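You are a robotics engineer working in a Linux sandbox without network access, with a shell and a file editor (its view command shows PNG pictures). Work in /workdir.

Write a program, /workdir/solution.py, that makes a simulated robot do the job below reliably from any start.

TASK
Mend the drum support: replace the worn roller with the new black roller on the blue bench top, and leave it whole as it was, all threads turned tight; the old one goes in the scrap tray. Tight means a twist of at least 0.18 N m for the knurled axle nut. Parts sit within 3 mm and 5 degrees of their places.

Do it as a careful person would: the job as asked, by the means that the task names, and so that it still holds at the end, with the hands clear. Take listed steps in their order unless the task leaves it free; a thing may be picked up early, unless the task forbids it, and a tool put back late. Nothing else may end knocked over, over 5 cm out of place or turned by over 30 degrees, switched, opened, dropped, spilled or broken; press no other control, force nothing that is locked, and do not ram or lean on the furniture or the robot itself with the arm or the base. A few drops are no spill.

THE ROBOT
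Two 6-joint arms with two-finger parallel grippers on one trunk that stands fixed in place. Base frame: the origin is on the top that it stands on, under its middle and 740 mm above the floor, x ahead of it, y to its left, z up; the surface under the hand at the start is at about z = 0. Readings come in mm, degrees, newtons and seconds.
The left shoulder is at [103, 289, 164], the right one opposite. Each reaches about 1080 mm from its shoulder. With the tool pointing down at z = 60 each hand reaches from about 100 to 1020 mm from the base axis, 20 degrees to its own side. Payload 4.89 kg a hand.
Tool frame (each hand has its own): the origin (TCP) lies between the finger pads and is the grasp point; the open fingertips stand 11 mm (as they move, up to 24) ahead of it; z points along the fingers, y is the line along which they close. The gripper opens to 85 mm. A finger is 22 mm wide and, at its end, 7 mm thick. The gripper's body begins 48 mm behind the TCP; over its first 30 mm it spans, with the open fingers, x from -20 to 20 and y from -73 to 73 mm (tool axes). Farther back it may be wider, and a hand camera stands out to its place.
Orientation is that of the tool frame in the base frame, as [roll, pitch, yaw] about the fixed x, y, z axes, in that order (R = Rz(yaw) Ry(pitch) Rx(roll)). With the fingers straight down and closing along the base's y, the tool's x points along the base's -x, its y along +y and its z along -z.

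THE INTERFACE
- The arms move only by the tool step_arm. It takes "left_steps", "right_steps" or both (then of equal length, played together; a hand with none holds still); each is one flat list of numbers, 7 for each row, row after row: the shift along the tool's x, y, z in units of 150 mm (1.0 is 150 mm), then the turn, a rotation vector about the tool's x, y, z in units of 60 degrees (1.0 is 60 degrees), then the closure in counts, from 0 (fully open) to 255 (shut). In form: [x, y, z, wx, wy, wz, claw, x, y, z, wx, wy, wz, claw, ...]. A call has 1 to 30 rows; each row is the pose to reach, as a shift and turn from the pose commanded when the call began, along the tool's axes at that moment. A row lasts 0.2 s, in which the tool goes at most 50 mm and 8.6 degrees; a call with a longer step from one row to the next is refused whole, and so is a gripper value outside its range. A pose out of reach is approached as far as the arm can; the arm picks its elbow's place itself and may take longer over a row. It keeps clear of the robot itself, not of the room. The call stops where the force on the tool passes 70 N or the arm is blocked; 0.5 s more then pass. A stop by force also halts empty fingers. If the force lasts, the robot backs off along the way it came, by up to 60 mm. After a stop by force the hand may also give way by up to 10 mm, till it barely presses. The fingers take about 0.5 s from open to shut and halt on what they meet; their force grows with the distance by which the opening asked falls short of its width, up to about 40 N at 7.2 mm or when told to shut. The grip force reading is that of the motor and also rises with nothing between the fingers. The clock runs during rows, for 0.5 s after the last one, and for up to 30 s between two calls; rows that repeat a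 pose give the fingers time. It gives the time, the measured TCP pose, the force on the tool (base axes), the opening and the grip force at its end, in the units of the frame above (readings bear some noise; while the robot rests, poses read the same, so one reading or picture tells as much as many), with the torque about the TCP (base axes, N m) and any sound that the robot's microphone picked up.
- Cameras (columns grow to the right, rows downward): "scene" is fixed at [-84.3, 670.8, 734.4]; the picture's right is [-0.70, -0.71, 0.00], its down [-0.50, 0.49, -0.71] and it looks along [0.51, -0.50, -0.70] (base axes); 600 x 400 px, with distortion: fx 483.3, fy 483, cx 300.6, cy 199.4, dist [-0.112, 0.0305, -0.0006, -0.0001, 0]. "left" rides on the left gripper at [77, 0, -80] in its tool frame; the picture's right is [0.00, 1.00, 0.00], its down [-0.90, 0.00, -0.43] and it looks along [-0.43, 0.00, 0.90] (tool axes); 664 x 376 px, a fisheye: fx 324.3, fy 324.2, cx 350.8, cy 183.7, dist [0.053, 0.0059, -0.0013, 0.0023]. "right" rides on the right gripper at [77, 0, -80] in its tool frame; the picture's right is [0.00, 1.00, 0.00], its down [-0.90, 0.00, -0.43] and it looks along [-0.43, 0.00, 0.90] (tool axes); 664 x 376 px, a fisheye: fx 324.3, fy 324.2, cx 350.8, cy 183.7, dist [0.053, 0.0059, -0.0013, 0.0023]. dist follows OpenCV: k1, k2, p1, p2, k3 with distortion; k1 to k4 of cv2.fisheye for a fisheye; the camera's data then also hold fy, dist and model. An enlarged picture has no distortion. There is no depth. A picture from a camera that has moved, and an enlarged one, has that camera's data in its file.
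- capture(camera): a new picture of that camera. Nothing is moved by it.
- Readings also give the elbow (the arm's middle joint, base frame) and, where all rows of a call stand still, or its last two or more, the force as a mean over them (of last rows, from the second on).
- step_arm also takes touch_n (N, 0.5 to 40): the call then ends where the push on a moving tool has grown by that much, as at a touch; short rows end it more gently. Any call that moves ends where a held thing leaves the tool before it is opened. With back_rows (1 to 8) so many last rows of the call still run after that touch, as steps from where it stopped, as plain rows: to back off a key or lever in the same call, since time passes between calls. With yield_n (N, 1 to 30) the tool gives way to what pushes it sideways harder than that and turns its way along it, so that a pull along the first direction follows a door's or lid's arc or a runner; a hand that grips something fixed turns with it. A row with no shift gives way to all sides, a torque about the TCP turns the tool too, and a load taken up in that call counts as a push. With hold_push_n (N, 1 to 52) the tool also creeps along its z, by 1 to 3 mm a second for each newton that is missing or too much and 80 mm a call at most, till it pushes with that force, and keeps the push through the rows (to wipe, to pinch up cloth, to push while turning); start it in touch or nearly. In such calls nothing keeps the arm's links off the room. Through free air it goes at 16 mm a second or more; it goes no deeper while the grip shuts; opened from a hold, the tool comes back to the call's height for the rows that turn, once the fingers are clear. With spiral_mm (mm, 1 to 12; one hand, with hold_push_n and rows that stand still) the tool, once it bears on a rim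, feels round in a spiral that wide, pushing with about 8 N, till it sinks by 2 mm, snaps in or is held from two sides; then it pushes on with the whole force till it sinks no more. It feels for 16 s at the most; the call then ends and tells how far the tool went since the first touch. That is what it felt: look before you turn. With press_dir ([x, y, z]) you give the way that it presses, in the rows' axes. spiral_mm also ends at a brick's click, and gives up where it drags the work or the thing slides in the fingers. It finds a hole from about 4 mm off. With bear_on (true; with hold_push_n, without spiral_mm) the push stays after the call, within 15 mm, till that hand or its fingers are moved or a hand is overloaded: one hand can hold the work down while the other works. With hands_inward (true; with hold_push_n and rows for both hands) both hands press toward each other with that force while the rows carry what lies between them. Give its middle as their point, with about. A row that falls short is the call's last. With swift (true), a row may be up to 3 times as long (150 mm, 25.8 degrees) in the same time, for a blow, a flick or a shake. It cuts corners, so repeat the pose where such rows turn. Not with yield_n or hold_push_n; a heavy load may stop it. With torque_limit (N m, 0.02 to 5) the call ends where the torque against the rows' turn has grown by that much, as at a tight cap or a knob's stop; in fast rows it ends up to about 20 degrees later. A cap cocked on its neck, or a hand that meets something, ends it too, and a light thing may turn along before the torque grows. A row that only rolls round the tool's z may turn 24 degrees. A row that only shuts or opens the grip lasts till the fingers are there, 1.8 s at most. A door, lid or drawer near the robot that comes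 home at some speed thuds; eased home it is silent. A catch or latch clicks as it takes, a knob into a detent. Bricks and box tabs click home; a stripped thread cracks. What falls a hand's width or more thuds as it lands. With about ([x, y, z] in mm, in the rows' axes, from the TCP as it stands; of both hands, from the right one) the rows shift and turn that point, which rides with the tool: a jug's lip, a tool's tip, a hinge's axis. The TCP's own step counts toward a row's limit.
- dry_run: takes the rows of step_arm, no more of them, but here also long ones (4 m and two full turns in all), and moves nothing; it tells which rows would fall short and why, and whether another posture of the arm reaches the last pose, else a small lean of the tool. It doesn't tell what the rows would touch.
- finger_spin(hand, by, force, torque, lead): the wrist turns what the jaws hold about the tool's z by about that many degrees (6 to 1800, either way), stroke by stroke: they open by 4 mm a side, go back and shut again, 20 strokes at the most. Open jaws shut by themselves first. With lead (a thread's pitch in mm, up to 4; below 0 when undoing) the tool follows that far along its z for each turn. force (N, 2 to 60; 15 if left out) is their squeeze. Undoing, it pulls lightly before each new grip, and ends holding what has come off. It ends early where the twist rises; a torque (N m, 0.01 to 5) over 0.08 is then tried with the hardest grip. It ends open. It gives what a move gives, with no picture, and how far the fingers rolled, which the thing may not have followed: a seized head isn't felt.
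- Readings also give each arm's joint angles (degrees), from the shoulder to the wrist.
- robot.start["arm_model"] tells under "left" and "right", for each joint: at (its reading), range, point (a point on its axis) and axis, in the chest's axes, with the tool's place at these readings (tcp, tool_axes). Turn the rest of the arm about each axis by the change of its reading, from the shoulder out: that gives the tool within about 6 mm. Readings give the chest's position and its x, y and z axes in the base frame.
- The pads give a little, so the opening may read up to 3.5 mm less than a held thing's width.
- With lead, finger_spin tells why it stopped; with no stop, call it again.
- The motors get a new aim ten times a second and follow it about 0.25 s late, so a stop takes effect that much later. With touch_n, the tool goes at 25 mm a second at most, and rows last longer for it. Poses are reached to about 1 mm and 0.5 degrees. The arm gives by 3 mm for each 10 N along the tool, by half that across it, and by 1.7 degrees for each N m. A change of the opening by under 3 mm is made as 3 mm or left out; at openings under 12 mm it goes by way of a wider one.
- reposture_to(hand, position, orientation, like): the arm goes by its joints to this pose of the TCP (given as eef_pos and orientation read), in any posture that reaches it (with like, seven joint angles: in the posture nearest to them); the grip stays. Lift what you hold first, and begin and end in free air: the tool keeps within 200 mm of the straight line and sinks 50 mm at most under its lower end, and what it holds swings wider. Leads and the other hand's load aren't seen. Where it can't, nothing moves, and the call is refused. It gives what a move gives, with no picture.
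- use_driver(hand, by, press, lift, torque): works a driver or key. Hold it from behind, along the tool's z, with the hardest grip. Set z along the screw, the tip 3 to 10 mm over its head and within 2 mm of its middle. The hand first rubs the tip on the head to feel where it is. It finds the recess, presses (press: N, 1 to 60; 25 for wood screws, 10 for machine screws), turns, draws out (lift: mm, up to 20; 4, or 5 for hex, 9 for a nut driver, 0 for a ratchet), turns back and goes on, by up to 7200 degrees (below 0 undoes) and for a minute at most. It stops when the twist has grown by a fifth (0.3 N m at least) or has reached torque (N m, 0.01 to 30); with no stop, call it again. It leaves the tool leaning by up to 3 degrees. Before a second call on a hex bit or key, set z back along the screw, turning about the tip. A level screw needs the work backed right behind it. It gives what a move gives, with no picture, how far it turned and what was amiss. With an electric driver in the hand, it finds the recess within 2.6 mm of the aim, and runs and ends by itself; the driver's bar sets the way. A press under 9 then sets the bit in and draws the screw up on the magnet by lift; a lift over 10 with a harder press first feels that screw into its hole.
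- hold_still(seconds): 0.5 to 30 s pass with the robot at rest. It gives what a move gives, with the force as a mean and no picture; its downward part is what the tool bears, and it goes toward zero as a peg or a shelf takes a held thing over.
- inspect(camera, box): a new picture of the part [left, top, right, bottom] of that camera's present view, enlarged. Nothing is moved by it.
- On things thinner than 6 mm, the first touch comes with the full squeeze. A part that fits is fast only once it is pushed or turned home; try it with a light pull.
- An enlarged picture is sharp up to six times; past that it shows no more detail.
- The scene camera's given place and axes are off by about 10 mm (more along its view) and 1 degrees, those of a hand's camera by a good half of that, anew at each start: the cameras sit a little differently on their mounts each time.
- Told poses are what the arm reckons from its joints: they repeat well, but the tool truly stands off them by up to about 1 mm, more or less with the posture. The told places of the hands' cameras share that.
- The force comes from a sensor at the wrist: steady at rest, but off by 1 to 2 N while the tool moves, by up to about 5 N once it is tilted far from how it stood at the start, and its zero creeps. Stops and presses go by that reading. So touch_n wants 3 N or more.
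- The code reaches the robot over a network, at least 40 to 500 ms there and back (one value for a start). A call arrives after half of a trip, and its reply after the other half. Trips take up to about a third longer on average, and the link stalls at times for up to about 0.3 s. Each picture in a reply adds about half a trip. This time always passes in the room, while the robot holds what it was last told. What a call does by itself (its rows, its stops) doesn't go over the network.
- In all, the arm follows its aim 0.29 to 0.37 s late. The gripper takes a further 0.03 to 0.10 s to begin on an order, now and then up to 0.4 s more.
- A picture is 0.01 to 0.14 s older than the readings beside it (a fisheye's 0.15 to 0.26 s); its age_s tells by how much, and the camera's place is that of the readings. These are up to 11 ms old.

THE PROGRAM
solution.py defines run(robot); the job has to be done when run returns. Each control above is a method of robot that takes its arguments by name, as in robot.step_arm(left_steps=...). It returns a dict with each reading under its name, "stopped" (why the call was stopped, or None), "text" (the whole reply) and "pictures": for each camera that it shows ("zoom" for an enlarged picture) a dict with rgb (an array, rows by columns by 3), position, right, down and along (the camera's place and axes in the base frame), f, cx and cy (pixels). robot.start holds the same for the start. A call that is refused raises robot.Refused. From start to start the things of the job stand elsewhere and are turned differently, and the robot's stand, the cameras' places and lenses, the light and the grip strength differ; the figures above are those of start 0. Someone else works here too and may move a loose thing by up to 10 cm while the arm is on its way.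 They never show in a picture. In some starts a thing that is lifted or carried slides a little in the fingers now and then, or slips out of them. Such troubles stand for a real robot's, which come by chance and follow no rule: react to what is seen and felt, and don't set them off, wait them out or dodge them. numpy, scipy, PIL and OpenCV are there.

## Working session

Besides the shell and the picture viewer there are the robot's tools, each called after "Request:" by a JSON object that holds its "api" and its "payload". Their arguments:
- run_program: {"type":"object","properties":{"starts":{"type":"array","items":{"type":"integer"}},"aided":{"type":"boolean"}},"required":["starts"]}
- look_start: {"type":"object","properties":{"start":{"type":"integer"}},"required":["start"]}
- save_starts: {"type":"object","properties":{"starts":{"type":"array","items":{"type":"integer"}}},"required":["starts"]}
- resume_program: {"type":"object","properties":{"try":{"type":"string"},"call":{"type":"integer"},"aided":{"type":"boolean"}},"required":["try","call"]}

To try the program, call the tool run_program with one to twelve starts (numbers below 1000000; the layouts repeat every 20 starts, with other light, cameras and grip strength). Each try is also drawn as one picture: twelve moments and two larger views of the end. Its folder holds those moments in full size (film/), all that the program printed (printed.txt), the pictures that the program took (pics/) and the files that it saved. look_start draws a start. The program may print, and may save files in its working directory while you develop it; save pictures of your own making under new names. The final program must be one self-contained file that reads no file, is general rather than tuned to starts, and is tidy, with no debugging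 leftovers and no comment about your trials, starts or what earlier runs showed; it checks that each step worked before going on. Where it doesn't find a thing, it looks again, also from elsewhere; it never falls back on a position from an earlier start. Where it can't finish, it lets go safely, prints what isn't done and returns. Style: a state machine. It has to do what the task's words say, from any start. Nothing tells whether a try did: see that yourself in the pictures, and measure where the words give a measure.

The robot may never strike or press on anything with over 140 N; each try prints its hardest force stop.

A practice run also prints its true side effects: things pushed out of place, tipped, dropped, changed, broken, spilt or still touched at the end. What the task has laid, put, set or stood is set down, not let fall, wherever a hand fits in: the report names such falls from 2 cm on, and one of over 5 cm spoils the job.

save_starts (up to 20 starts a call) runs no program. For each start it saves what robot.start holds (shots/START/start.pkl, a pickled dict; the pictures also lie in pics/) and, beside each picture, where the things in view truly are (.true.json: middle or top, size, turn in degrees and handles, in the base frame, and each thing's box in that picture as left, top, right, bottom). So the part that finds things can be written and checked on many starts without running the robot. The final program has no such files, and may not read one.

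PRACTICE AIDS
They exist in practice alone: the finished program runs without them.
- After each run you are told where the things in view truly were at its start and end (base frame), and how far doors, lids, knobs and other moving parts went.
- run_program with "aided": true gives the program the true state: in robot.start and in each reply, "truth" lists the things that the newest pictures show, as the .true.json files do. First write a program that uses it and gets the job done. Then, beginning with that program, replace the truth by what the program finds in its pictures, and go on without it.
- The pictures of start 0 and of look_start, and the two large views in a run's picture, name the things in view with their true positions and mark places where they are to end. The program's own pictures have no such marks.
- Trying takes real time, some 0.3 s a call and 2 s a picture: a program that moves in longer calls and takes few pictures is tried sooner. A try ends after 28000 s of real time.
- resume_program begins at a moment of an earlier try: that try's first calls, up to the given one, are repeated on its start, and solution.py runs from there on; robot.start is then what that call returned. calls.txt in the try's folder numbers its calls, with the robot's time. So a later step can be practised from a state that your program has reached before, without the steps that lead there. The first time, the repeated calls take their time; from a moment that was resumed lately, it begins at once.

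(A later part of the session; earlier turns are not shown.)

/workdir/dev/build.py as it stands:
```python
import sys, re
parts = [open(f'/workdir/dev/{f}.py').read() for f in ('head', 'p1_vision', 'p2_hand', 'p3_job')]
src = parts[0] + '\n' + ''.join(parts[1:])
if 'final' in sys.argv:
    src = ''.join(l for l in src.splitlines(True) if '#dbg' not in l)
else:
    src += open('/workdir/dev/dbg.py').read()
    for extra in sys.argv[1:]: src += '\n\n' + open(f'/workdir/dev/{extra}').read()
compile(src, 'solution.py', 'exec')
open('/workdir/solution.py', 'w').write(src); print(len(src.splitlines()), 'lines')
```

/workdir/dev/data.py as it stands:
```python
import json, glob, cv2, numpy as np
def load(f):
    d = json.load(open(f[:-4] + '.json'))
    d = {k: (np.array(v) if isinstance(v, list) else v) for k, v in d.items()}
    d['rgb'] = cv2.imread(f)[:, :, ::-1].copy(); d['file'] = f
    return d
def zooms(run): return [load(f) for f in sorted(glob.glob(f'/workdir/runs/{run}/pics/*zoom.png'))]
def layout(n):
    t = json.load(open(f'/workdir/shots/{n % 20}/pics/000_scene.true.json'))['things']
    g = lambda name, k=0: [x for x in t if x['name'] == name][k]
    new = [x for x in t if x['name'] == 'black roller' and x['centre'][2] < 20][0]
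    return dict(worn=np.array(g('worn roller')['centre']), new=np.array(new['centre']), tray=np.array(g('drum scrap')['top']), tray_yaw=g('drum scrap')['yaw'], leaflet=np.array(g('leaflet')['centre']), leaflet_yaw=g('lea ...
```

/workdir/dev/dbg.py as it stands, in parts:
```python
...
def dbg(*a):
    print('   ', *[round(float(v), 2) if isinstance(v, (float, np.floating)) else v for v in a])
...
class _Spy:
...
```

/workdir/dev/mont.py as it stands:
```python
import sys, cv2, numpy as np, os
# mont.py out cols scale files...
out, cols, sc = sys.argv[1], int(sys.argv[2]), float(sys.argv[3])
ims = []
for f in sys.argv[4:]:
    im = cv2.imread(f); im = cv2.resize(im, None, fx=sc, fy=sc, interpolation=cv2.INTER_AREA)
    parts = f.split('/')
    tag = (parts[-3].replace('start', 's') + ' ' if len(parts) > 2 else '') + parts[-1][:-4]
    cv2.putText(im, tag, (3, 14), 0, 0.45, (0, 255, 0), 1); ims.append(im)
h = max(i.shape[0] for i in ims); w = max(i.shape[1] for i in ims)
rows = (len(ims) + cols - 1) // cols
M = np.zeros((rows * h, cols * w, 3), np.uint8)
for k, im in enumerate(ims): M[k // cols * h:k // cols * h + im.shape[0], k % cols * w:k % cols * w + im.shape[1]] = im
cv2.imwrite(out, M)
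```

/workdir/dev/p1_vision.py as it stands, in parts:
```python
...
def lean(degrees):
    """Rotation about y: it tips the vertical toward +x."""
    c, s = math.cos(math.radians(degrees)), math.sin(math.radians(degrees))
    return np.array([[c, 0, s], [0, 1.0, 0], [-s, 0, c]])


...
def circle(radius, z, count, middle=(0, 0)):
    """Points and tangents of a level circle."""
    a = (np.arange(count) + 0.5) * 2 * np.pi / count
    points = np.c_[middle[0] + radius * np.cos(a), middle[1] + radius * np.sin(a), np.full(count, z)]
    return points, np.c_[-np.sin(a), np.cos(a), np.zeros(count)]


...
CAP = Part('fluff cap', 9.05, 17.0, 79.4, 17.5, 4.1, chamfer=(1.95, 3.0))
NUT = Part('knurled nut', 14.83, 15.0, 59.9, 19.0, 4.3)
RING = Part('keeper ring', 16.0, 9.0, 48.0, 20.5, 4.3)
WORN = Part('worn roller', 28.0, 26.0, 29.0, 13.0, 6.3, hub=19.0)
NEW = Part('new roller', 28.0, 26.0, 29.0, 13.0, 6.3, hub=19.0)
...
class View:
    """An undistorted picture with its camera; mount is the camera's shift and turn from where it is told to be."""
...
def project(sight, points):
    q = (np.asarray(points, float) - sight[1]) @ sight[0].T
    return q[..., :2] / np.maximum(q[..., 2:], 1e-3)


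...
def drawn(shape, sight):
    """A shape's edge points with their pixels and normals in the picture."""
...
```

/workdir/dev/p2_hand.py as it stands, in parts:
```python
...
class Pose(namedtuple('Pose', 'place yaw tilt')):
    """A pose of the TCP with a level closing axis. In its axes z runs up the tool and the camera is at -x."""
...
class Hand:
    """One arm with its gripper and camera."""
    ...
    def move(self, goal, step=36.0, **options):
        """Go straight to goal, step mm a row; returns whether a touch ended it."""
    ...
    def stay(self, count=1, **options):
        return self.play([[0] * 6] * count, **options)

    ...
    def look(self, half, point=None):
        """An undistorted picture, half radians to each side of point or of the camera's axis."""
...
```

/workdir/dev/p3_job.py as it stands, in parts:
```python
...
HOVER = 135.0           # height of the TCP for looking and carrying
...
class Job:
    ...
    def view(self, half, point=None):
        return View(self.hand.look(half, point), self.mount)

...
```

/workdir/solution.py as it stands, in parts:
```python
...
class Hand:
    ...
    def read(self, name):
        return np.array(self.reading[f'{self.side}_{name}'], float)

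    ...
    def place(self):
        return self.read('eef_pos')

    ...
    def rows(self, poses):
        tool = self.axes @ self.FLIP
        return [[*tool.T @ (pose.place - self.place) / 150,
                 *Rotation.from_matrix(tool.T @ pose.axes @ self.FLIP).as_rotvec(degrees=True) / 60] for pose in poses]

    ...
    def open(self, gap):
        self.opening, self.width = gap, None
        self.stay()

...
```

Request:
{"api": "run_program", "payload": {"starts": [0], "aided": true}}

```text
start 0: the program crashed; ended at 6 s after 3 calls; force stops 0; side effects: none; picture: runs/013_start0/film.png
truly, at the start (base frame, mm): black roller middle [327.0, 314.0, 13.0], turned -157.0 degrees; keeper ring middle [252.0, 150.0, 48.0], turned -90.0 degrees; black roller middle [252.0, -10.0, 29.0], turned -90.0 degrees; keeper ring middle [252.0, -10.0, 48.0], turned -90.0 degrees; knurled axle nut middle [252.0, 150.0, 60.0], turned -90.0 degrees; fluff cap middle [252.0, 150.0, 79.0], turned -90.0 degrees; knurled axle nut middle [252.0, -10.0, 60.0], turned -90.0 degrees; fluff cap middle [252.0, -10.0, 79.0], turned -90.0 degrees; worn roller middle [252.0, 150.0, 29.0], turned -90.0 degrees; drum scrap top [158.0, -222.0, 4.0], turned -60.0 degrees; leaflet middle [510.0, 183.0, 133.0], turned -89.0 degrees
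truly, at the end (base frame, mm): black roller middle [327.0, 314.0, 13.0], turned -157.0 degrees; keeper ring middle [252.0, 150.0, 48.0], turned -90.0 degrees; black roller middle [252.0, -10.0, 29.0], turned -90.0 degrees; keeper ring middle [252.0, -10.0, 48.0], turned -90.0 degrees; knurled axle nut middle [252.0, 150.0, 60.0], turned -90.0 degrees; fluff cap middle [252.0, 150.0, 79.0], turned -90.0 degrees; knurled axle nut middle [252.0, -10.0, 60.0], turned -90.0 degrees; fluff cap middle [252.0, -10.0, 79.0], turned -90.0 degrees; worn roller middle [252.0, 150.0, 29.0], turned -90.0 degrees; drum scrap top [158.0, -222.0, 4.0], turned -60.0 degrees; leaflet middle [510.0, 183.0, 133.0], turned -89.0 degrees
    == prepare None 0.0
        . t1.4 n3  p[ 548.8 -114.5  400. ] o[-180.    0. -180.] F[ 0.4  0.7 -1. ] T[-0.09  0.05 -0.01] g85.1 j19  
        . t2.9 n3  p[443.9 405.7 399.7] o[ 179.9    0.2 -179.9] F[ 0.1 -0.2  0. ] T[ 0.02  0.01 -0.03] g85.1 j-18  
        . t6.2 n12  p[ 300.1 -199.6  650.1] o[-180.    0. -180.] F[0.7 0.4 0.5] T[-0.05  0.11 -0.02] g85.1 j18  
    == survey None 2.9
Traceback (most recent call last):
  File "solution.py", line 1036, in run
    def run(robot): _run(_Spy(robot))
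                    ~~~~^^^^^^^^^^^^^
  File "solution.py", line 1006, in run
    Job(robot).run()
    ~~~~~~~~~~~~~~^^
  File "solution.py", line 566, in run
    state = state()
  File "solution.py", line 781, in survey
    if self.travel(vantage):
       ~~~~~~~~~~~^^^^^^^^^
  File "solution.py", line 700, in travel
    for route in itertools.islice(self.routes(goal), 0, 6, 2):
                 ~~~~~~~~~~~~~~~~^^^^^^^^^^^^^^^^^^^^^^^^^^^^
  File "solution.py", line 691, in routes
    for way in [[]] * (rise == 0 and here.place[2] > HOVER - 5) + ways:
               ~~~~~^~~~~~~~~~~~~~~~~~~~~~~~~~~~~~~~~~~~~~~~~~~
TypeError: can't multiply sequence by non-int of type 'numpy.bool'
```

```bash
cd /workdir/dev; python - <<'E'
s=open('p3_job.py').read()
s=s.replace('''            for way in [[]] * (rise == 0 and here.place[2] > HOVER - 5) + ways:
''','''            if rise == 0 and here.place[2] > HOVER - 5:
                ways[0] = []
            for way in ways:
''')
open('p3_job.py','w').write(s)
E
python build.py; cat > mock.py <<'E'
"""Kinematic stand-in with replayed pictures, to catch plain errors before a real try."""
import pickle, sys
from data import *
from scipy.spatial.transform import Rotation as Rot
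ns={}; exec(compile(open('/workdir/solution.py').read(),'solution.py','exec'),ns)
class Mock:
    Refused=ValueError
    def __init__(s,n,run):
        s.start=pickle.load(open(f'/workdir/shots/{n}/start.pkl','rb')); s.r=dict(s.start); s.Z=zooms(run); s.yaw={'left':0,'right':0}
    def step_arm(s,**k):
        side='left' if 'left_steps' in k else 'right'; rows=np.array(k[side+'_steps']).reshape(-1,7); assert len(rows)<=30
        assert (np.linalg.norm(np.diff(np.r_[[np.zeros(3)],rows[:,:3]],axis=0),axis=1)<=1/3).all()
        r=dict(s.r); R=Rot.from_euler('xyz',r[side+'_orientation'],degrees=True)
        p=np.array(r[side+'_eef_pos'])+R.apply(rows[-1,:3]*150); r[side+'_eef_pos']=list(p)
        R=R*Rot.from_rotvec(rows[-1,3:6]*60,degrees=True); r[side+'_orientation']=list(R.as_euler('xyz',degrees=True))
        s.yaw[side]-=rows[-1,5]*60
        if side=='left':
            d=p[:2]-[60,420]; r['left_joint angles']=[0]*6+[s.yaw[side]-np.degrees(np.arctan2(d[1],d[0])+np.arcsin(min(1,134/np.linalg.norm(d))))]
        r['stopped']=None; r['text']=''; s.r=r; return r
    def dry_run(s,**k): return {'text':''}
    def inspect(s,**k): print(k); return {'pictures':{'zoom':s.Z.pop(0) if len(s.Z)>1 else s.Z[0]}}
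ns['run'](Mock(5,'012_start25'))
E
python mock.py 2>&1 | tail -50
```

```text
1038 lines
    == prepare None 0.0
        . t0.0 n4  p[ 543.4 -138.3  400. ] o[-180.    0.  180.] F[0. 0. 0.] T[0. 0. 0.] g85.0 j16  
        . t0.0 n5  p[483.2 285.3 400. ] o[ 180.    0. -180.] F[0. 0. 0.] T[0. 0. 0.] g85.0 j0  
        . t0.0 n11  p[ 300. -200.  650.] o[-180.    0.  180.] F[0. 0. 0.] T[0. 0. 0.] g85.0 j16  
    == survey None 0.0
        . t0.0 n6  p[350. 190. 380.] o[ 180.  -12. -180.] F[0. 0. 0.] T[0. 0. 0.] g85.0 j17  
{'camera': 'left', 'box': [91, 0, 610, 376]}
        # picture 
        . t0.0 n8  p[360. -30. 360.] o[ 180.  -12. -180.] F[0. 0. 0.] T[0. 0. 0.] g85.0 j42  
{'camera': 'left', 'box': [91, 0, 610, 376]}
        # picture 
    bracket [350.  20.   0.] 0.0 0.95
    leaflet [494.   6.   0.] 0.0 0.99
    tray [ 336. -250.    0.] -57.5 0.93
    new roller [290. 328.   0.] 0.94
    == calibrate None 0.0
        . t0.0 n6  p[350.  55. 215.] o[ 180.    0. -180.] F[0. 0. 0.] T[0. 0. 0.] g85.0 j35  
{'camera': 'left', 'box': [268, 2, 547, 281]}
        # picture 
        . t0.0 n14  p[350. 100. 135.] o[180.  -0.  80.] F[0. 0. 0.] T[0. 0. 0.] g85.0 j-70  
{'camera': 'left', 'box': [209, 49, 488, 328]}
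        # picture 
        . t0.0 n23  p[350. 100. 135.] o[-180.    0. -110.] F[0. 0. 0.] T[0. 0. 0.] g85.0 j100  
{'camera': 'left', 'box': [209, 49, 488, 328]}
        # picture 
        . t0.0 n10  p[350. 100. 135.] o[ 180.    0. -180.] F[0. 0. 0.] T[0. 0. 0.] g85.0 j30  
{'camera': 'left', 'box': [209, 49, 488, 328]}
        # picture 
    calibrated [  2.34   1.29   0.54  -0.22  -0.33  -0.24 352.02 100.15  -0.01] [  1.58  -0.32   5.14  -0.32  -0.12  -0.3  352.1  100.13   0.24] [1.   1.   0.98 1.   1.   1.   0.74 0.97]
    bracket [352.  20.   0.] 0.0 0.98
    leaflet [495.71   7.14   0.  ] 0.0 0.99
    tray [ 340. -248.    0.] -57.5 0.93
    new roller [293. 325.   0.] 0.94
    == choose None 0.0
    == take_off fluff cap 0.0
        . t0.0 n2  p[352.1  100.13 135.  ] o[ 180.      0.   -179.76] F[0. 0. 0.] T[0. 0. 0.] g85.0 j30  
{'camera': 'left', 'box': [209, 62, 488, 341]}
        # picture 
    plate [352.29 100.14   0.34] 0.96
    on axle fluff cap [-0.21 -0.03 -0.16] 0.92 1.0
        . t0.0 n2 {'touch_n': 5} p[352.29 100.14 104.9 ] o[ 180.      0.   -179.76] F[0. 0. 0.] T[0. 0. 0.] g85.0 j30  
        . t0.0 n2 {'touch_n': 5} p[352.29 100.14  96.9 ] o[ 180.      0.   -179.76] F[0. 0. 0.] T[0. 0. 0.] g85.0 j30  
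        . t0.0 n1  p[352.29 100.14  96.9 ] o[ 180.      0.   -179.76] F[0. 0. 0.] T[0. 0. 0.] g85.0 j30  
fluff cap: the fingers did not find it.
Gave up: dev.
```

Request:
{"api": "run_program", "payload": {"starts": [0], "aided": true}}

```text
start 0: the program ran to its end; ended at 390 s after 218 calls; force stops 0; side effects: drum nut1 is still touched; picture: runs/014_start0/film.png
truly, at the start (base frame, mm): black roller middle [327.0, 314.0, 13.0], turned -157.0 degrees; keeper ring middle [252.0, 150.0, 48.0], turned -90.0 degrees; black roller middle [252.0, -10.0, 29.0], turned -90.0 degrees; keeper ring middle [252.0, -10.0, 48.0], turned -90.0 degrees; knurled axle nut middle [252.0, 150.0, 60.0], turned -90.0 degrees; fluff cap middle [252.0, 150.0, 79.0], turned -90.0 degrees; knurled axle nut middle [252.0, -10.0, 60.0], turned -90.0 degrees; fluff cap middle [252.0, -10.0, 79.0], turned -90.0 degrees; worn roller middle [252.0, 150.0, 29.0], turned -90.0 degrees; drum scrap top [158.0, -222.0, 4.0], turned -60.0 degrees; leaflet middle [510.0, 183.0, 133.0], turned -89.0 degrees
truly, at the end (base frame, mm): black roller middle [248.0, 149.0, 29.0], turned -157.0 degrees; keeper ring middle [248.0, 148.0, 48.0], turned -90.0 degrees; black roller middle [248.0, -11.0, 29.0], turned -90.0 degrees; keeper ring middle [248.0, -11.0, 48.0], turned -90.0 degrees; knurled axle nut middle [248.0, 149.0, 67.0], turned -68.0 degrees; fluff cap middle [150.0, 150.0, 9.0], turned -90.0 degrees; knurled axle nut middle [248.0, -11.0, 60.0], turned -90.0 degrees; fluff cap middle [248.0, -11.0, 79.0], turned -90.0 degrees; worn roller middle [160.0, -224.0, 17.0], turned -30.0 degrees; drum scrap top [158.0, -222.0, 4.0], turned -60.0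 degrees; drum support bracket middle [250.0, 69.0, 40.0], turned -90.0 degrees; leaflet middle [510.0, 183.0, 133.0], turned -89.0 degrees; scrap tray middle [158.0, -222.0, 14.0], turned -60.0 degrees
2.9] T[ 0.25 -0.35  0.06] g30.0 j130  
        . t367.6 n1  p[255.2 153.8  88.6] o[-179.4    0.6  -84.2] F[2.6 5.  3. ] T[ 0.17 -0.38  0.05] g30.0 j126  
        . t368.7 n1  p[255.6 153.8  88.6] o[-179.3    0.6  -88.4] F[6.1 7.8 2.6] T[ 0.11 -0.11  0.06] g30.0 j122  
        . t369.8 n1  p[255.2 153.6  88.5] o[-179.3    0.6  -92.5] F[5.5 7.7 2.7] T[ 0.07 -0.1   0.05] g30.0 j118  
        . t370.9 n1  p[255.6 153.6  88.5] o[-179.3    0.5  -96.4] F[5.  5.  2.7] T[ 0.1  -0.11  0.03] g30.0 j114  
        . t372.1 n1  p[255.4 153.4  88.5] o[-179.5    0.5 -100.4] F[3.5 5.8 3.3] T[ 0.13 -0.19  0.03] g30.0 j110  
        . t373.3 n1  p[255.7 153.3  88.8] o[-179.3    0.5 -104.4] F[3.7 5.5 2.5] T[-0.01 -0.3   0.03] g29.6 j106  
        . t374.4 n1  p[256.  153.1  88.7] o[-179.5    0.7 -108.2] F[4.2 5.1 2.7] T[-0.01 -0.29  0.02] g29.6 j102  
        . t375.5 n1  p[255.2 152.6  88.7] o[-179.5    0.8 -112.4] F[5.7 5.  1.8] T[-0.07 -0.27  0.03] g29.6 j98  
        . t376.6 n1  p[255.5 152.5  88.7] o[-179.5    0.6 -116.3] F[6.6 2.1 2.2] T[ 0.15 -0.03  0.03] g29.6 j94  
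        . t377.7 n1  p[255.6 152.3  88.6] o[-179.7    0.5 -120.1] F[6.5 2.5 1.6] T[ 0.07 -0.1   0.05] g29.6 j90  
        . t378.8 n1  p[255.7 152.1  88.6] o[-179.8    0.5 -124.2] F[6.7 2.1 1.3] T[ 0.07 -0.12  0.04] g29.6 j86  
        . t379.9 n1  p[255.8 152.   88.2] o[-179.8    0.5 -128.5] F[6.7 1.7 1.5] T[ 0.16 -0.1   0.04] g29.6 j82  
        . t380.9 n1  p[255.6 151.7  88.2] o[ 179.9    0.4 -132.2] F[ 5.5 -1.   1.5] T[0.09 0.15 0.05] g29.6 j78  
        . t382.0 n1  p[256.  151.4  88.4] o[ 179.9    0.5 -136.1] F[ 4.8 -0.6  1.8] T[0.02 0.12 0.05] g29.6 j74  
        . t383.2 n1  p[256.1 151.2  88.4] o[ 180.     0.3 -140.2] F[ 6.6 -3.2  0.7] T[ 0.08 -0.07  0.05] g29.6 j70  
        . t384.3 n1  p[255.8 150.9  88.5] o[-179.9    0.4 -144.3] F[ 6.4 -3.8  1. ] T[ 0.02 -0.01  0.05] g29.6 j66  
        . t385.4 n1  p[255.4 150.8  88.3] o[ 179.9    0.3 -148.4] F[ 5.  -2.7  0.5] T[ 0.09 -0.07  0.04] g29.6 j62  
        . t386.6 n1  p[255.5 150.5  88.3] o[ 179.8    0.3 -152.3] F[ 4.6 -5.7  1.8] T[0.03 0.09 0.06] g29.6 j58  
        . t387.7 n1  p[255.5 150.   88.1] o[ 179.8    0.3 -156.4] F[ 4.6 -6.2  1. ] T[0.07 0.04 0.05] g29.6 j54  
        . t388.8 n1  p[255.6 149.6  88.1] o[ 179.8    0.4 -160.3] F[ 4.9 -6.3  0.9] T[0.02 0.04 0.07] g29.6 j50  
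        . t389.9 n1  p[254.8 150.6  88.3] o[ 180.     0.3 -164.2] F[ 4.  -5.1  0.3] T[0.   0.1  0.04] g29.6 j46  
knurled nut: it does not come tight.
Gave up: dev.
```

```bash
cd /workdir; grep -v "^        \. " runs/014_start0/printed.txt | cut -c1-230
```

```text
    == prepare None 0.0
    == survey None 2.9
        # picture black roller [327.0, 314.0, 13.0] y-157 t0; keeper ring [252.0, 150.0, 48.0] y-90 t0; black roller [252.0, -10.0, 29.0] y-90 t0; keeper ring [252.0, -10.0, 48.0] y-90 t0; knurled axle nut [252.0, 150.0, 60.0] y-9
        # picture scrap tray [158.0, -222.0, 14.0] y-60 t0
    bracket [256.  64.   0.] 0.0 0.93
    leaflet [414. 176.   0.] 0.0 1.0
    tray [ 160. -226.    0.] -62.5 0.92
    new roller [329. 304.   0.] 0.91
    == calibrate None 12.1
        # picture 
        # picture 
        # picture 
        # picture 
    calibrated [  1.27   1.69  -1.     0.87   0.99  -0.07 253.11 148.57   0.05] [  3.08  -3.81  -2.35  -0.57   0.25  -0.41 253.2  149.04   0.02] [1.   1.   1.   1.   1.   0.96 0.73 1.  ]
    bracket [256.  68.   0.] 0.0 0.95
    leaflet [414. 182.   0.] 0.0 0.99
    tray [ 162. -224.    0.] -62.5 0.92
    new roller [327.5 310.    0. ] 0.91
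    == choose None 29.8
    == take_off fluff cap 29.8
        # picture 
    plate [253.25 149.1    0.05] 1.0
    on axle fluff cap [-0.12 -0.05  0.22] 0.99 1.0
    == lift_off fluff cap 38.1
    lifted [-0.5  0.4  0. ]
        # picture fluff cap [252.0, 149.0, 117.0] y-90 t0
    plate [252.64 148.83   0.19] 1.0
    grip fluff cap [  1.83  -1.14 -20.24   3.25] 0.96 vs axle [ 2.5  -0.87]
    == park fluff cap 42.8
    hover for [149.66 149.97  28.61] 0 -3.25
    set down [ 0.04 -0.27 -1.81]
    == choose fluff cap 57.5
    == take_off knurled nut 57.5
        # picture fluff cap [150.0, 150.0, 9.0] y-90 t0
    plate [252.95 148.83   0.17] 1.0
    on axle knurled nut [ 0.24 -0.07 -0.14] 0.54 0.73
    == unscrew knurled nut 68.4
    == lift_off knurled nut 139.6
    lifted [ 0.  -0.1  0. ]
        # picture keeper ring [252.0, 149.0, 48.0] y-90 t0; keeper ring [252.0, -11.0, 48.0] y-90 t0; knurled axle nut [252.0, 149.0, 116.0] y58 t0; knurled axle nut [252.0, -11.0, 60.0] y-90 t0; fluff cap [252.0, -11.0, 79.0] y-9
    plate [253.59 148.45   0.12] 0.81
    grip knurled nut [  0.24  -0.02 -18.69   0.06] 0.76 vs axle [-0.93  0.74]
    == park knurled nut 144.5
    hover for [353.33 148.47  26.19] 0 -0.06
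    set down [-0.53 -0.07 -0.09]
    == choose knurled nut 162.0
    == take_off keeper ring 162.0
        # picture knurled axle nut [352.0, 149.0, 8.0] y-76 t0
    plate [253.16 148.73   0.06] 1.0
    on axle keeper ring [-0.19 -0.07  1.01] 0.74 0.89
    == lift_off keeper ring 171.3
    lifted [ 0.  -0.1 -0.2]
        # picture keeper ring [252.0, 149.0, 114.0] y-90 t1; black roller [252.0, -11.0, 29.0] y-90 t0
    plate [253.34 148.58   0.06] 1.0
    grip keeper ring [ -0.04  -0.58 -20.14   0.04] 0.95 vs axle [-0.68 -0.56]
    == park keeper ring 177.0
    hover for [353.37 -50.84  24.64] 0 -0.04
    set down [-0.17 -0.26  1.56]
    == choose keeper ring 192.1
    == take_off worn roller 192.1
        # picture keeper ring [352.0, -51.0, 5.0] y-90 t0
    plate [253.43 148.67   0.08] 1.0
    on axle worn roller [-0.16 -0.16  0.31] 0.79 0.92
    == lift_off worn roller 203.4
    lifted [ 0.  -0.4 -0.2]
        # picture worn roller [252.0, 149.0, 123.0] y-90 t1
    plate [253.11 148.46   0.06] 1.0
    grip worn roller [  0.2   -0.56 -12.31  -2.11] 0.77 vs axle [-0.01 -0.22]
    == scrap worn roller 210.3
        ? would fall short: row 3 (row 3: the arm would meet the other arm; short by 105.0 mm and 0.0 degrees; no clear posture reaches the last pose 
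        ? would fall short: row 3 (row 3: the arm would meet the other arm; short by 122.0 mm and 0.0 degrees; no clear posture reaches the last pose 
        ? would fall short: row 3 (row 3: the arm would meet the other arm; short by 122.0 mm and 0.0 degrees; no clear posture reaches the last pose 
        ? would fall short: row 3 (row 3: the arm would meet the other arm; short by 103.0 mm and 0.0 degrees; no clear posture reaches the last pose 
    hover for [ 162. -224.   30.] 60 0
        # picture worn roller [161.0, -224.0, 122.0] y-30 t1
    tray [ 161.11 -222.67    0.  ] -61.67 0.74
    set down [-0.24 -0.29  1.69]
        # picture worn roller [160.0, -224.0, 17.0] y-30 t0
    standing worn roller [ 161.25 -226.25    0.  ] 1.0 [ 161.04 -225.75] 0.98
    == choose worn roller 227.8
    == pick_up new roller 227.8
    hover for [327.5 310.   26. ] 0 0
        # picture 
    standing new roller [327.95 313.45   0.  ] 1.0 [327.93 313.49] 0.98
    == put_on new roller 244.4
        # picture black roller [252.0, 149.0, 122.0] y-157 t0
    plate [253.27 148.33   0.07] 1.0
    grip new roller [ -0.5   -0.97 -12.15  -1.42] 0.81 vs axle [-0.66 -0.49]
    put on True [-0.06  0.11  0.67]
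    == let_go new roller 259.6
        # picture black roller [252.0, 150.0, 29.0] y-157 t0
    plate [253.19 148.8    0.05] 1.0
    on axle new roller [-0.3  -0.04  0.25] 0.84 0.95
    == choose new roller 265.5
    == pick_up keeper ring 265.5
    hover for [353.34 -51.42  25.  ] 0 0
        # picture 
    standing keeper ring [352.59 -52.17   0.  ] 0.93 [353.63 -52.12] 0.95
    == put_on keeper ring 280.2
        # picture keeper ring [252.0, 149.0, 115.0] y-90 t0
    plate [253.26 148.51   0.06] 1.0
    grip keeper ring [ -0.76  -0.76 -19.06  -0.2 ] 0.95 vs axle [-0.52 -0.68]
    put on True [ 0.52 -0.18  0.94]
    == let_go keeper ring 292.0
        # picture keeper ring [253.0, 149.0, 48.0] y-90 t0
    plate [253.22 148.55   0.05] 1.0
    on axle keeper ring [ 0.24 -0.21  1.32] 0.63 0.77
    == choose keeper ring 297.8
    == pick_up knurled nut 297.8
    hover for [353.59 148.45  26.5 ] 0 0
        # picture 
    standing knurled nut [355.84 147.7    0.  ] 0.98 [353.59 147.86] 0.9
    == put_on knurled nut 311.2
        # picture knurled axle nut [252.0, 149.0, 117.0] y-76 t2
    plate [253.28 148.52   0.08] 1.0
    grip knurled nut [  1.16  -0.63 -19.17  -1.31] 0.69 vs axle [ 0.98 -0.64]
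    put on True [ 0.74  0.15 17.81]
    spiral [-6.66  4.65 -1.69]
    == screw_on knurled nut 339.0
    == tighten knurled nut 350.3
knurled nut: it does not come tight.
Gave up: dev.
```

```bash
cd /workdir; cat > dev/log.sh <<'E'
#!/bin/bash
# log.sh run from to : the calls between two robot times
awk -v a=$2 -v b=$3 '/^        \. t/{t=substr($2,2)+0} t>=a && t<=b' /workdir/runs/$1/printed.txt | sed 's/^ *//; s/  */ /g; s/\[ /[/g' | cut -c1-${4:-260}
E
chmod +x dev/log.sh; dev/log.sh 014_start0 31 44; dev/log.sh 014_start0 66 82; dev/log.sh 014_start0 120 142;  dev/log.sh 014_start0 311 356 500
```

```text
. t32.5 n2 p[253. 149.7 135.2] o[-179.9 0. 180. ] F[-0.1 -0.6 0.2] T[0.09 -0.02 0. ] g31.9 j31 
# picture 
plate [253.25 149.1 0.05] 1.0
on axle fluff cap [-0.12 -0.05 0.22] 0.99 1.0
. t35.4 n2 {'touch_n': 5} p[252.9 149.1 104.8] o[-179.9 0. 180. ] F[-0.3 -0.2 0.7] T[0.03 -0.05 0. ] g31.9 j31 
. t36.8 n2 {'touch_n': 5} p[253. 149. 97.] o[-179.9 0. 180. ] F[0. -0.2 0.4] T[0.02 0. 0. ] g31.9 j31 
. t38.1 n1 p[252.6 149.6 96.9] o[179.9 -0.1 180. ] F[-2.2 2.3 1.4] T[0.09 0.02 0. ] g18.1 j31 
== lift_off fluff cap 38.1
. t40.4 n7 {'touch_n': 20} p[253.1 149.2 104.5] o[-179.9 0. -180. ] F[-0.5 0.4 0. ] T[0.03 0.03 -0.01] g18.1 j31 heard: pop
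lifted [-0.5 0.4 0. ]
. t42.8 n2 {'touch_n': 5} p[253.3 149.1 134.9] o[-179.9 0. -180. ] F[0.1 -0.1 -0.1] T[0.01 0.01 -0.02] g18.1 j31 
# picture fluff cap [252.0, 149.0, 117.0] y-90 t0
plate [252.64 148.83 0.19] 1.0
grip fluff cap [1.83 -1.14 -20.24 3.25] 0.96 vs axle [2.5 -0.87]
== park fluff cap 42.8
. t67.0 n2 {'touch_n': 5} p[252.7 149.1 79.2] o[180. -0.1 -15.8] F[-0.1 0. 0.3] T[-0.01 -0.01 0.01] g44.1 j-165 
. t68.4 n1 p[252.7 149.4 79.5] o[-179.9 -0.1 -15.8] F[-0.9 2.6 1.5] T[0.06 0.02 0.02] g28.9 j-165 
== unscrew knurled nut 68.4
. t72.3 n15 p[252.5 149.4 80.7] o[179.9 -0.2 -45.9] F[-2.9 4.7 4.1] T[-0.1 0.06 -0.04] g28.9 j165 
. t74.0 n1 p[252.5 149.4 80.6] o[179.9 -0.2 -45.7] F[-0.1 0. 0. ] T[-0.02 -0.01 0. ] g44.1 j165 
. t77.9 n15 p[253.1 148.1 79.3] o[-179.9 0. -15.7] F[-0.2 -0.1 0.4] T[-0.01 -0.02 0. ] g44.1 j-165 
. t79.2 n1 p[253. 149.4 79.8] o[-179.7 0. -15.6] F[-0.6 3.6 1.6] T[0.06 0. 0. ] g28.9 j-165 
. t121.8 n15 p[252.8 148.2 84.5] o[-179.9 0.1 -15.9] F[-0.3 -0.3 0.4] T[0.01 -0.03 0. ] g44.1 j-165 
. t123.1 n1 p[252.7 149. 84.7] o[-179.7 0.2 -15.8] F[-1. 2.9 1.5] T[0.1 -0.01 0.01] g28.9 j-165 
. t127.0 n15 p[253.6 148.4 85.5] o[-180. -0.1 -46.1] F[0.7 0.9 0.2] T[-0.07 -0.19 -0.03] g28.9 j165 
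. t128.4 n1 p[253.4 148.3 85.4] o[-180. -0.1 -46.1] F[-0.4 -0.4 0.4] T[0.03 -0.05 0. ] g44.1 j165 
. t132.3 n15 p[252.6 148.5 85.2] o[-179.9 0. -15.9] F[0.1 -0.1 0.4] T[0.01 0.01 -0.01] g44.1 j-165 
. t133.6 n1 p[252.7 149.3 85.5] o[-179.7 0. -15.9] F[-0.3 2.5 1.3] T[0.05 -0.05 -0.01] g28.9 j-165 
. t137.5 n15 p[252.9 149. 86.2] o[-179.8 -0.1 -45.9] F[-0.2 -0.2 0.3] T[0.02 -0.03 -0.01] g28.9 j165 
. t139.6 n6 {'touch_n': 3} p[252.8 149. 91.3] o[-179.8 0. -45.9] F[0.1 -0.1 -0.1] T[-0.01 0.01 0. ] g28.9 j165 
== lift_off knurled nut 139.6
. t141.9 n7 {'touch_n': 20} p[252.9 148.8 99.7] o[-179.8 -0.1 -45.9] F[0. -0.1 0. ] T[0. 0. -0.02] g28.9 j165 
lifted [0. -0.1 0. ]
. t311.2 n7 p[353.3 148.1 135.1] o[180. 0. -180.] F[0. -0.3 -0.1] T[0.04 0. -0.01] g29.3 j23 
== put_on knurled nut 311.2
. t313.2 n4 p[253.1 148.5 134.8] o[180. -0.1 -180. ] F[0.1 -0.3 0. ] T[0.04 0. -0.01] g29.3 j31 
# picture knurled axle nut [252.0, 149.0, 117.0] y-76 t2
plate [253.28 148.52 0.08] 1.0
grip knurled nut [1.16 -0.63 -19.17 -1.31] 0.69 vs axle [0.98 -0.64]
. t315.5 n2 {'touch_n': 5} p[252.7 149.3 118. ] o[180. -0.8 -180. ] F[0. 0. 0.4] T[-0.02 -0.03 0.01] g29.3 j30 
. t316.9 n2 {'touch_n': 5} p[252.7 149.3 109.5] o[180. -0.8 -180. ] F[-0.2 -0.1 0.7] T[0.01 -0.03 0.01] g29.3 j30 
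. t318.7 n14 {'touch_n': 4} p[253.3 149.3 104.4] o[180. -0.8 -180. ] F[1.2 0.5 -0.5] T[0.02 -0.01 0. ] g29.3 j30 stopped in row 5 (left hand): TOUCH 
put on True [0.74 0.15 17.81]
. t339.0 n2 {'hold_push_n': 6, 'spiral_mm': 2} p[245.9 153.8 84.9] o[-179.7 -1.2 179. ] F[-0.9 -4.8 -3.5] T[-0.05 -0.03 0.02] g28.9 j29 the left tool went since the first touch: [-5.8, 4.2, -0.7]
spiral [-6.66 4.65 -1.69]
== screw_on knurled nut 339.0
. t340.8 n1 p[246. 154.2 85. ] o[-179.8 -1.2 179. ] F[0.1 0.1 0.4] T[-0.02 0.02 -0.01] g43.5 j29 
. t342.1 n2 p[253.9 148.9 88.2] o[-179.7 0.1 179. ] F[0. 0.1 0.2] T[-0.03 -0.01 -0.01] g43.5 j30 
. t343.2 n1 p[253.9 149.1 88.2] o[-179.7 0.2 179. ] F[-0.1 0. 0.2] T[-0.02 -0.02 -0.01] g43.5 j30 
. t345.4 n6 p[254.6 149.2 88.1] o[179.7 -0.4 -46.8] F[-0.3 0.1 0. ] T[-0.04 -0.04 -0.01] g43.5 j164 
. t347.3 n1 p[253.9 148.2 88.3] o[179.5 -0.4 -46.7] F[-2. -3.2 1.4] T[-0.12 0.13 0.03] g29.6 j164 
. t350.3 n15 {'torque_limit': 0.1} p[253.9 150.7 87.7] o[180. 0.1 -174.8] F[0. -3.5 0.4] T[0.02 -0.01 -0.06] g29.6 j36 stopped in row 7 (left hand): the torque grew by the amount asked; the commanded pose is now the measured one 
== tighten knurled nut 350.3
. t351.7 n1 p[253.9 152.2 87.7] o[180. 0.1 -174.2] F[0.1 -0.2 0.2] T[0.03 0.01 -0.01] g44.5 j36 
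. t352.8 n1 p[253.9 152.2 87.7] o[180. 0.1 -174.2] F[-0.1 -0.2 0. ] T[0.02 -0.01 -0.01] g44.5 j36 
. t355.0 n6 p[253.7 151.8 87.8] o[-179.8 0.2 -44.4] F[0.2 0. 0.4] T[-0.01 0.01 -0.01] g44.5 j166 
```

```bash
cd /workdir/dev; cat > off.py <<'E'
"""offline helpers"""
import re
from data import *
src=''.join(open(f'/workdir/dev/{f}.py').read() for f in ('head','p1_vision','p2_hand','p3_job'))
exec(src); exec(open('/workdir/dev/dbg.py').read())
def log(run):
    """for each picture: state, last tcp, orientation, following lines"""
    out=[]; state=None; p=o=None; cur=None; mount=np.zeros(6)
    arr=lambda s: np.array([float(v) for v in s.split()])
    for l in open(f'/workdir/runs/{run}/printed.txt'):
        l=l.strip()
        if l.startswith('=='): state=l[3:]
        elif l.startswith('. t'):
            p=arr(re.search(r' p\[(.*?)\]',l)[1]); o=arr(re.search(r' o\[(.*?)\]',l)[1]); t=float(l.split()[1][1:]); cur=None
        elif l.startswith('# picture'):
            cur=dict(state=state,p=p,o=o,t=t,truth=l[9:],after=[]); out.append(cur)
        elif cur is not None: cur['after'].append(l)
        if l.startswith('calibrated'): mount=arr(re.findall(r'\[(.*?)\]',l)[-2])[:6]
    files=sorted(glob.glob(f'/workdir/runs/{run}/pics/*zoom.png'))
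    for d,f in zip(out,files): d['file']=f
    return out,mount
def overlay(view,items,colour=(0,255,0),im=None):
    im=view.rgb[:,:,::-1].astype('u1').copy() if im is None else im
    for shape,sight in items:
        for p in drawn(shape,sight)[1]: cv2.circle(im,tuple(np.round(p*16).astype(int)),11,colour,-1,cv2.LINE_AA,4)
    return im
def sheet(ims,cols,out='/workdir/tmp/m.png',scale=1):
    h=max(i.shape[0] for i in ims); w=max(i.shape[1] for i in ims); rows=-(-len(ims)//cols); M=np.zeros((rows*h,cols*w,3),'u1')
    for k,im in enumerate(ims): M[k//cols*h:k//cols*h+im.shape[0],k%cols*w:k%cols*w+im.shape[1]]=im
    cv2.imwrite(out,cv2.resize(M,None,fx=scale,fy=scale,interpolation=cv2.INTER_AREA) if scale!=1 else M)
E
cat > t1.py <<'E'
from off import *
P,mount=log('014_start0'); ims=[]
for d in P:
    g=[l for l in d['after'] if l.startswith('grip')]
    if g:
        part=[q for q in (CAP,NUT,RING,WORN,NEW) if q.name in g[0]][0]
        x=np.array([float(v) for v in re.search(r'\[(.*?)\]',g[0])[1].split()])
        A=Rotation.from_euler('xyz',d['o'],degrees=True).as_matrix()@Hand.FLIP
        v=View(load(d['file']),mount); s=v.sight(d['p']+A@x[:3],A@lean(x[3])); im=overlay(v,[(part,s)])
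        c=project(s,np.zeros(3)).astype(int); r=int(part.radius*6)+40
        im=im[max(0,c[1]-r):c[1]+r,max(0,c[0]-r):c[0]+r]; ims.append(cv2.resize(im,(480,480*im.shape[0]//im.shape[1]),interpolation=cv2.INTER_CUBIC))
sheet([(255*(i/255.)**.7).astype('u1') for i in ims],4)
E
python t1.py
```

```text
(no output)
```

View /workdir/tmp/m.png

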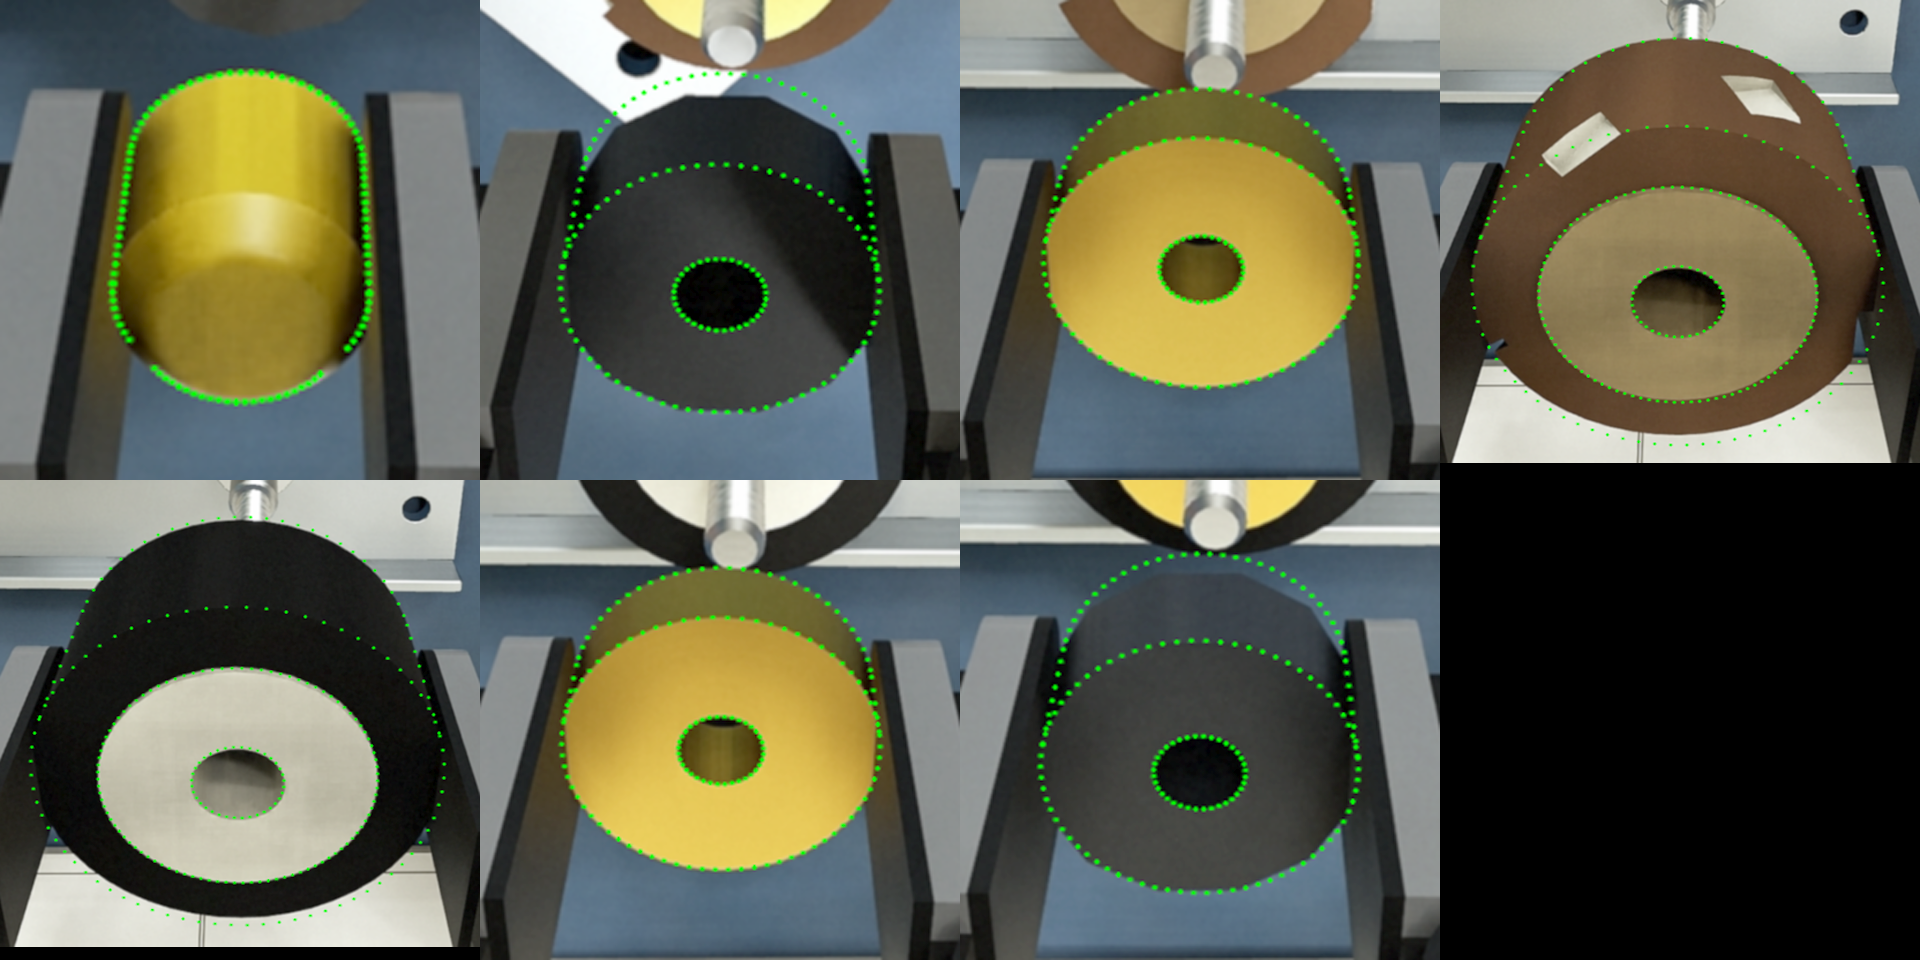

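```bash
cd /workdir/dev; cat > x1.py <<'E'
def run(robot):
    robot = _Spy(robot)
    L, R = Hand(robot, 'left'), Hand(robot, 'right')
    P = lambda x, y, z, yaw=0, tilt=0: Pose(np.array([x, y, z], float), yaw, tilt)
    R.move(P(*R.place[:2], 400)); R.move(P(330, -200, 350, 90, 0)); R.move(P(352, -160, 200, 90, -55)); R.move(P(352, -160, 110, 90, -55))
    R.move(P(352, -130, 95, 90, -60)); R.stay(3)
    R.look(0.3, np.array([352, -60, 50.])); R.look(0.17, np.array([352, -60, 65.]))
    R.move(P(352, -110, 150, 90, -40)); R.stay(3)
    R.look(0.2, np.array([352, -60, 55.]))
E
python build.py x1.py
```

```text
1049 lines
```

Request:
{"api": "run_program", "payload": {"starts": [5], "aided": true}}

```text
start 5: the program ran to its end; ended at 15 s after 11 calls; force stops 0; side effects: none; picture: runs/015_start5/film.png
truly, at the start (base frame, mm): black roller middle [295.0, 327.0, 13.0], turned -31.0 degrees; keeper ring middle [352.0, 100.0, 48.0], turned -90.0 degrees; black roller middle [352.0, -60.0, 29.0], turned -90.0 degrees; keeper ring middle [352.0, -60.0, 48.0], turned -90.0 degrees; knurled axle nut middle [352.0, 100.0, 60.0], turned -90.0 degrees; fluff cap middle [352.0, 100.0, 79.0], turned -90.0 degrees; knurled axle nut middle [352.0, -60.0, 60.0], turned -90.0 degrees; fluff cap middle [352.0, -60.0, 79.0], turned -90.0 degrees; worn roller middle [352.0, 100.0, 29.0], turned -90.0 degrees; drum scrap top [340.0, -250.0, 4.0], turned -60.0 degrees; leaflet middle [595.0, 7.0, 133.0], turned -90.0 degrees; scrap tray middle [340.0, -250.0, 14.0], turned -60.0 degrees; drum support bracket middle [354.0, 20.0, 40.0], turned -90.0 degrees
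truly, at the end (base frame, mm): black roller middle [295.0, 327.0, 13.0], turned -31.0 degrees; keeper ring middle [352.0, 100.0, 48.0], turned -90.0 degrees; black roller middle [352.0, -60.0, 29.0], turned -90.0 degrees; keeper ring middle [352.0, -60.0, 48.0], turned -90.0 degrees; knurled axle nut middle [352.0, 100.0, 60.0], turned -90.0 degrees; fluff cap middle [352.0, 100.0, 79.0], turned -90.0 degrees; knurled axle nut middle [352.0, -60.0, 60.0], turned -90.0 degrees; fluff cap middle [352.0, -60.0, 79.0], turned -90.0 degrees; worn roller middle [352.0, 100.0, 29.0], turned -90.0 degrees; drum scrap top [340.0, -250.0, 4.0], turned -60.0 degrees; drum support bracket middle [354.0, 20.0, 40.0], turned -90.0 degrees; scrap tray middle [340.0, -250.0, 14.0], turned -60.0 degrees; leaflet middle [595.0, 7.0, 133.0], turned -90.0 degrees
        . t1.6 n4  p[ 543.4 -137.9  400. ] o[ 179.9    0.1 -180. ] F[ 0.5 -0.1 -0.1] T[ 0.02  0.07 -0.01] g85.0 j16  
        . t5.0 n13  p[ 329.7 -200.4  349.8] o[-180.     0.1  -90. ] F[ 0.8 -0.4  0. ] T[0.06 0.11 0.01] g85.0 j-74  
        . t7.4 n8  p[ 353.  -160.4  200. ] o[179.9  55.  -90. ] F[ 0.  -1.2 -0.1] T[0.14 0.07 0.02] g85.0 j-115  
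        . t9.0 n4  p[ 351.4 -159.7  110.3] o[179.9  55.  -90. ] F[ 0.8 -0.8 -0.5] T[0.16 0.14 0.11] g85.0 j-115  
        . t10.2 n2  p[ 351.8 -130.2   94.6] o[-179.9   60.   -89.7] F[ 0.4 -1.6 -0.6] T[0.24 0.11 0.07] g85.0 j-111  
        . t11.6 n3  p[ 351.8 -130.3   94.6] o[-179.9   60.   -89.8] F[ 0.6 -1.4 -0.6] T[0.22 0.12 0.08] g85.0 j-111  
        # picture black roller [295.0, 327.0, 13.0] y-31 t0; keeper ring [352.0, 100.0, 48.0] y-90 t0; black roller [352.0, -60.0, 29.0] y-90 t0; keeper ring [352.0, -60.0, 48.0] y-90 t0; knurled axle nut [352.0, 100.0, 60.0] y-90 t0; fluff cap [352.0, 100.0, 79.0] y-90 t0; knurled axle nut [352.0, -60.0, 60.0] y-90 t0; fluff cap [352.0, -60.0, 79.0] y-90 t0; worn roller [352.0, 100.0, 29.0] y-90 t0; scrap tray [340.0, -250.0, 14.0] y-60 t0; drum support bracket [354.0, 20.0, 40.0] y-90 t0; leaflet [595.0, 7.0, 133.0] y-90 t0
        # picture 
        . t13.5 n4  p[ 351.6 -109.6  149.9] o[-179.7   40.   -90. ] F[ 1.1 -1.2 -0.5] T[0.22 0.16 0.1 ] g85.0 j-84  
        . t14.9 n3  p[ 351.8 -109.7  149.8] o[-179.7   40.   -90. ] F[ 1.  -1.2 -0.4] T[0.2  0.16 0.1 ] g85.0 j-84  
        # picture
```

```bash
cd /workdir; python dev/mont.py tmp/m.png 3 1 runs/015_start5/pics/*zoom.png; cat runs/015_start5/pics/*zoom.json | tr -d ' \n'
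```

```text
{"position":[352.2,-238.6,68.5],"right":[-1.0,-0.0024,-0.0008],"down":[-0.0009,0.0773,0.997],"along":[-0.0024,0.997,-0.0774],"f":1049.6,"cx":330.9,"cy":359.3,"age_s":0.245}{"position":[352.2,-238.6,68.5],"right":[-1.0,-0.0024,-0.0008],"down":[-0.0009,0.0773,0.997],"along":[-0.0024,0.997,-0.0773],"f":1912.7,"cx":330.5,"cy":213.9,"age_s":0.236}{"position":[351.4,-220.7,162.4],"right":[-1.0,0.0035,-0.004],"down":[-0.0021,0.4136,0.9105],"along":[0.0049,0.9105,-0.4136],"f":1576.0,"cx":330.8,"cy":602.2,"age_s":0.227}
```

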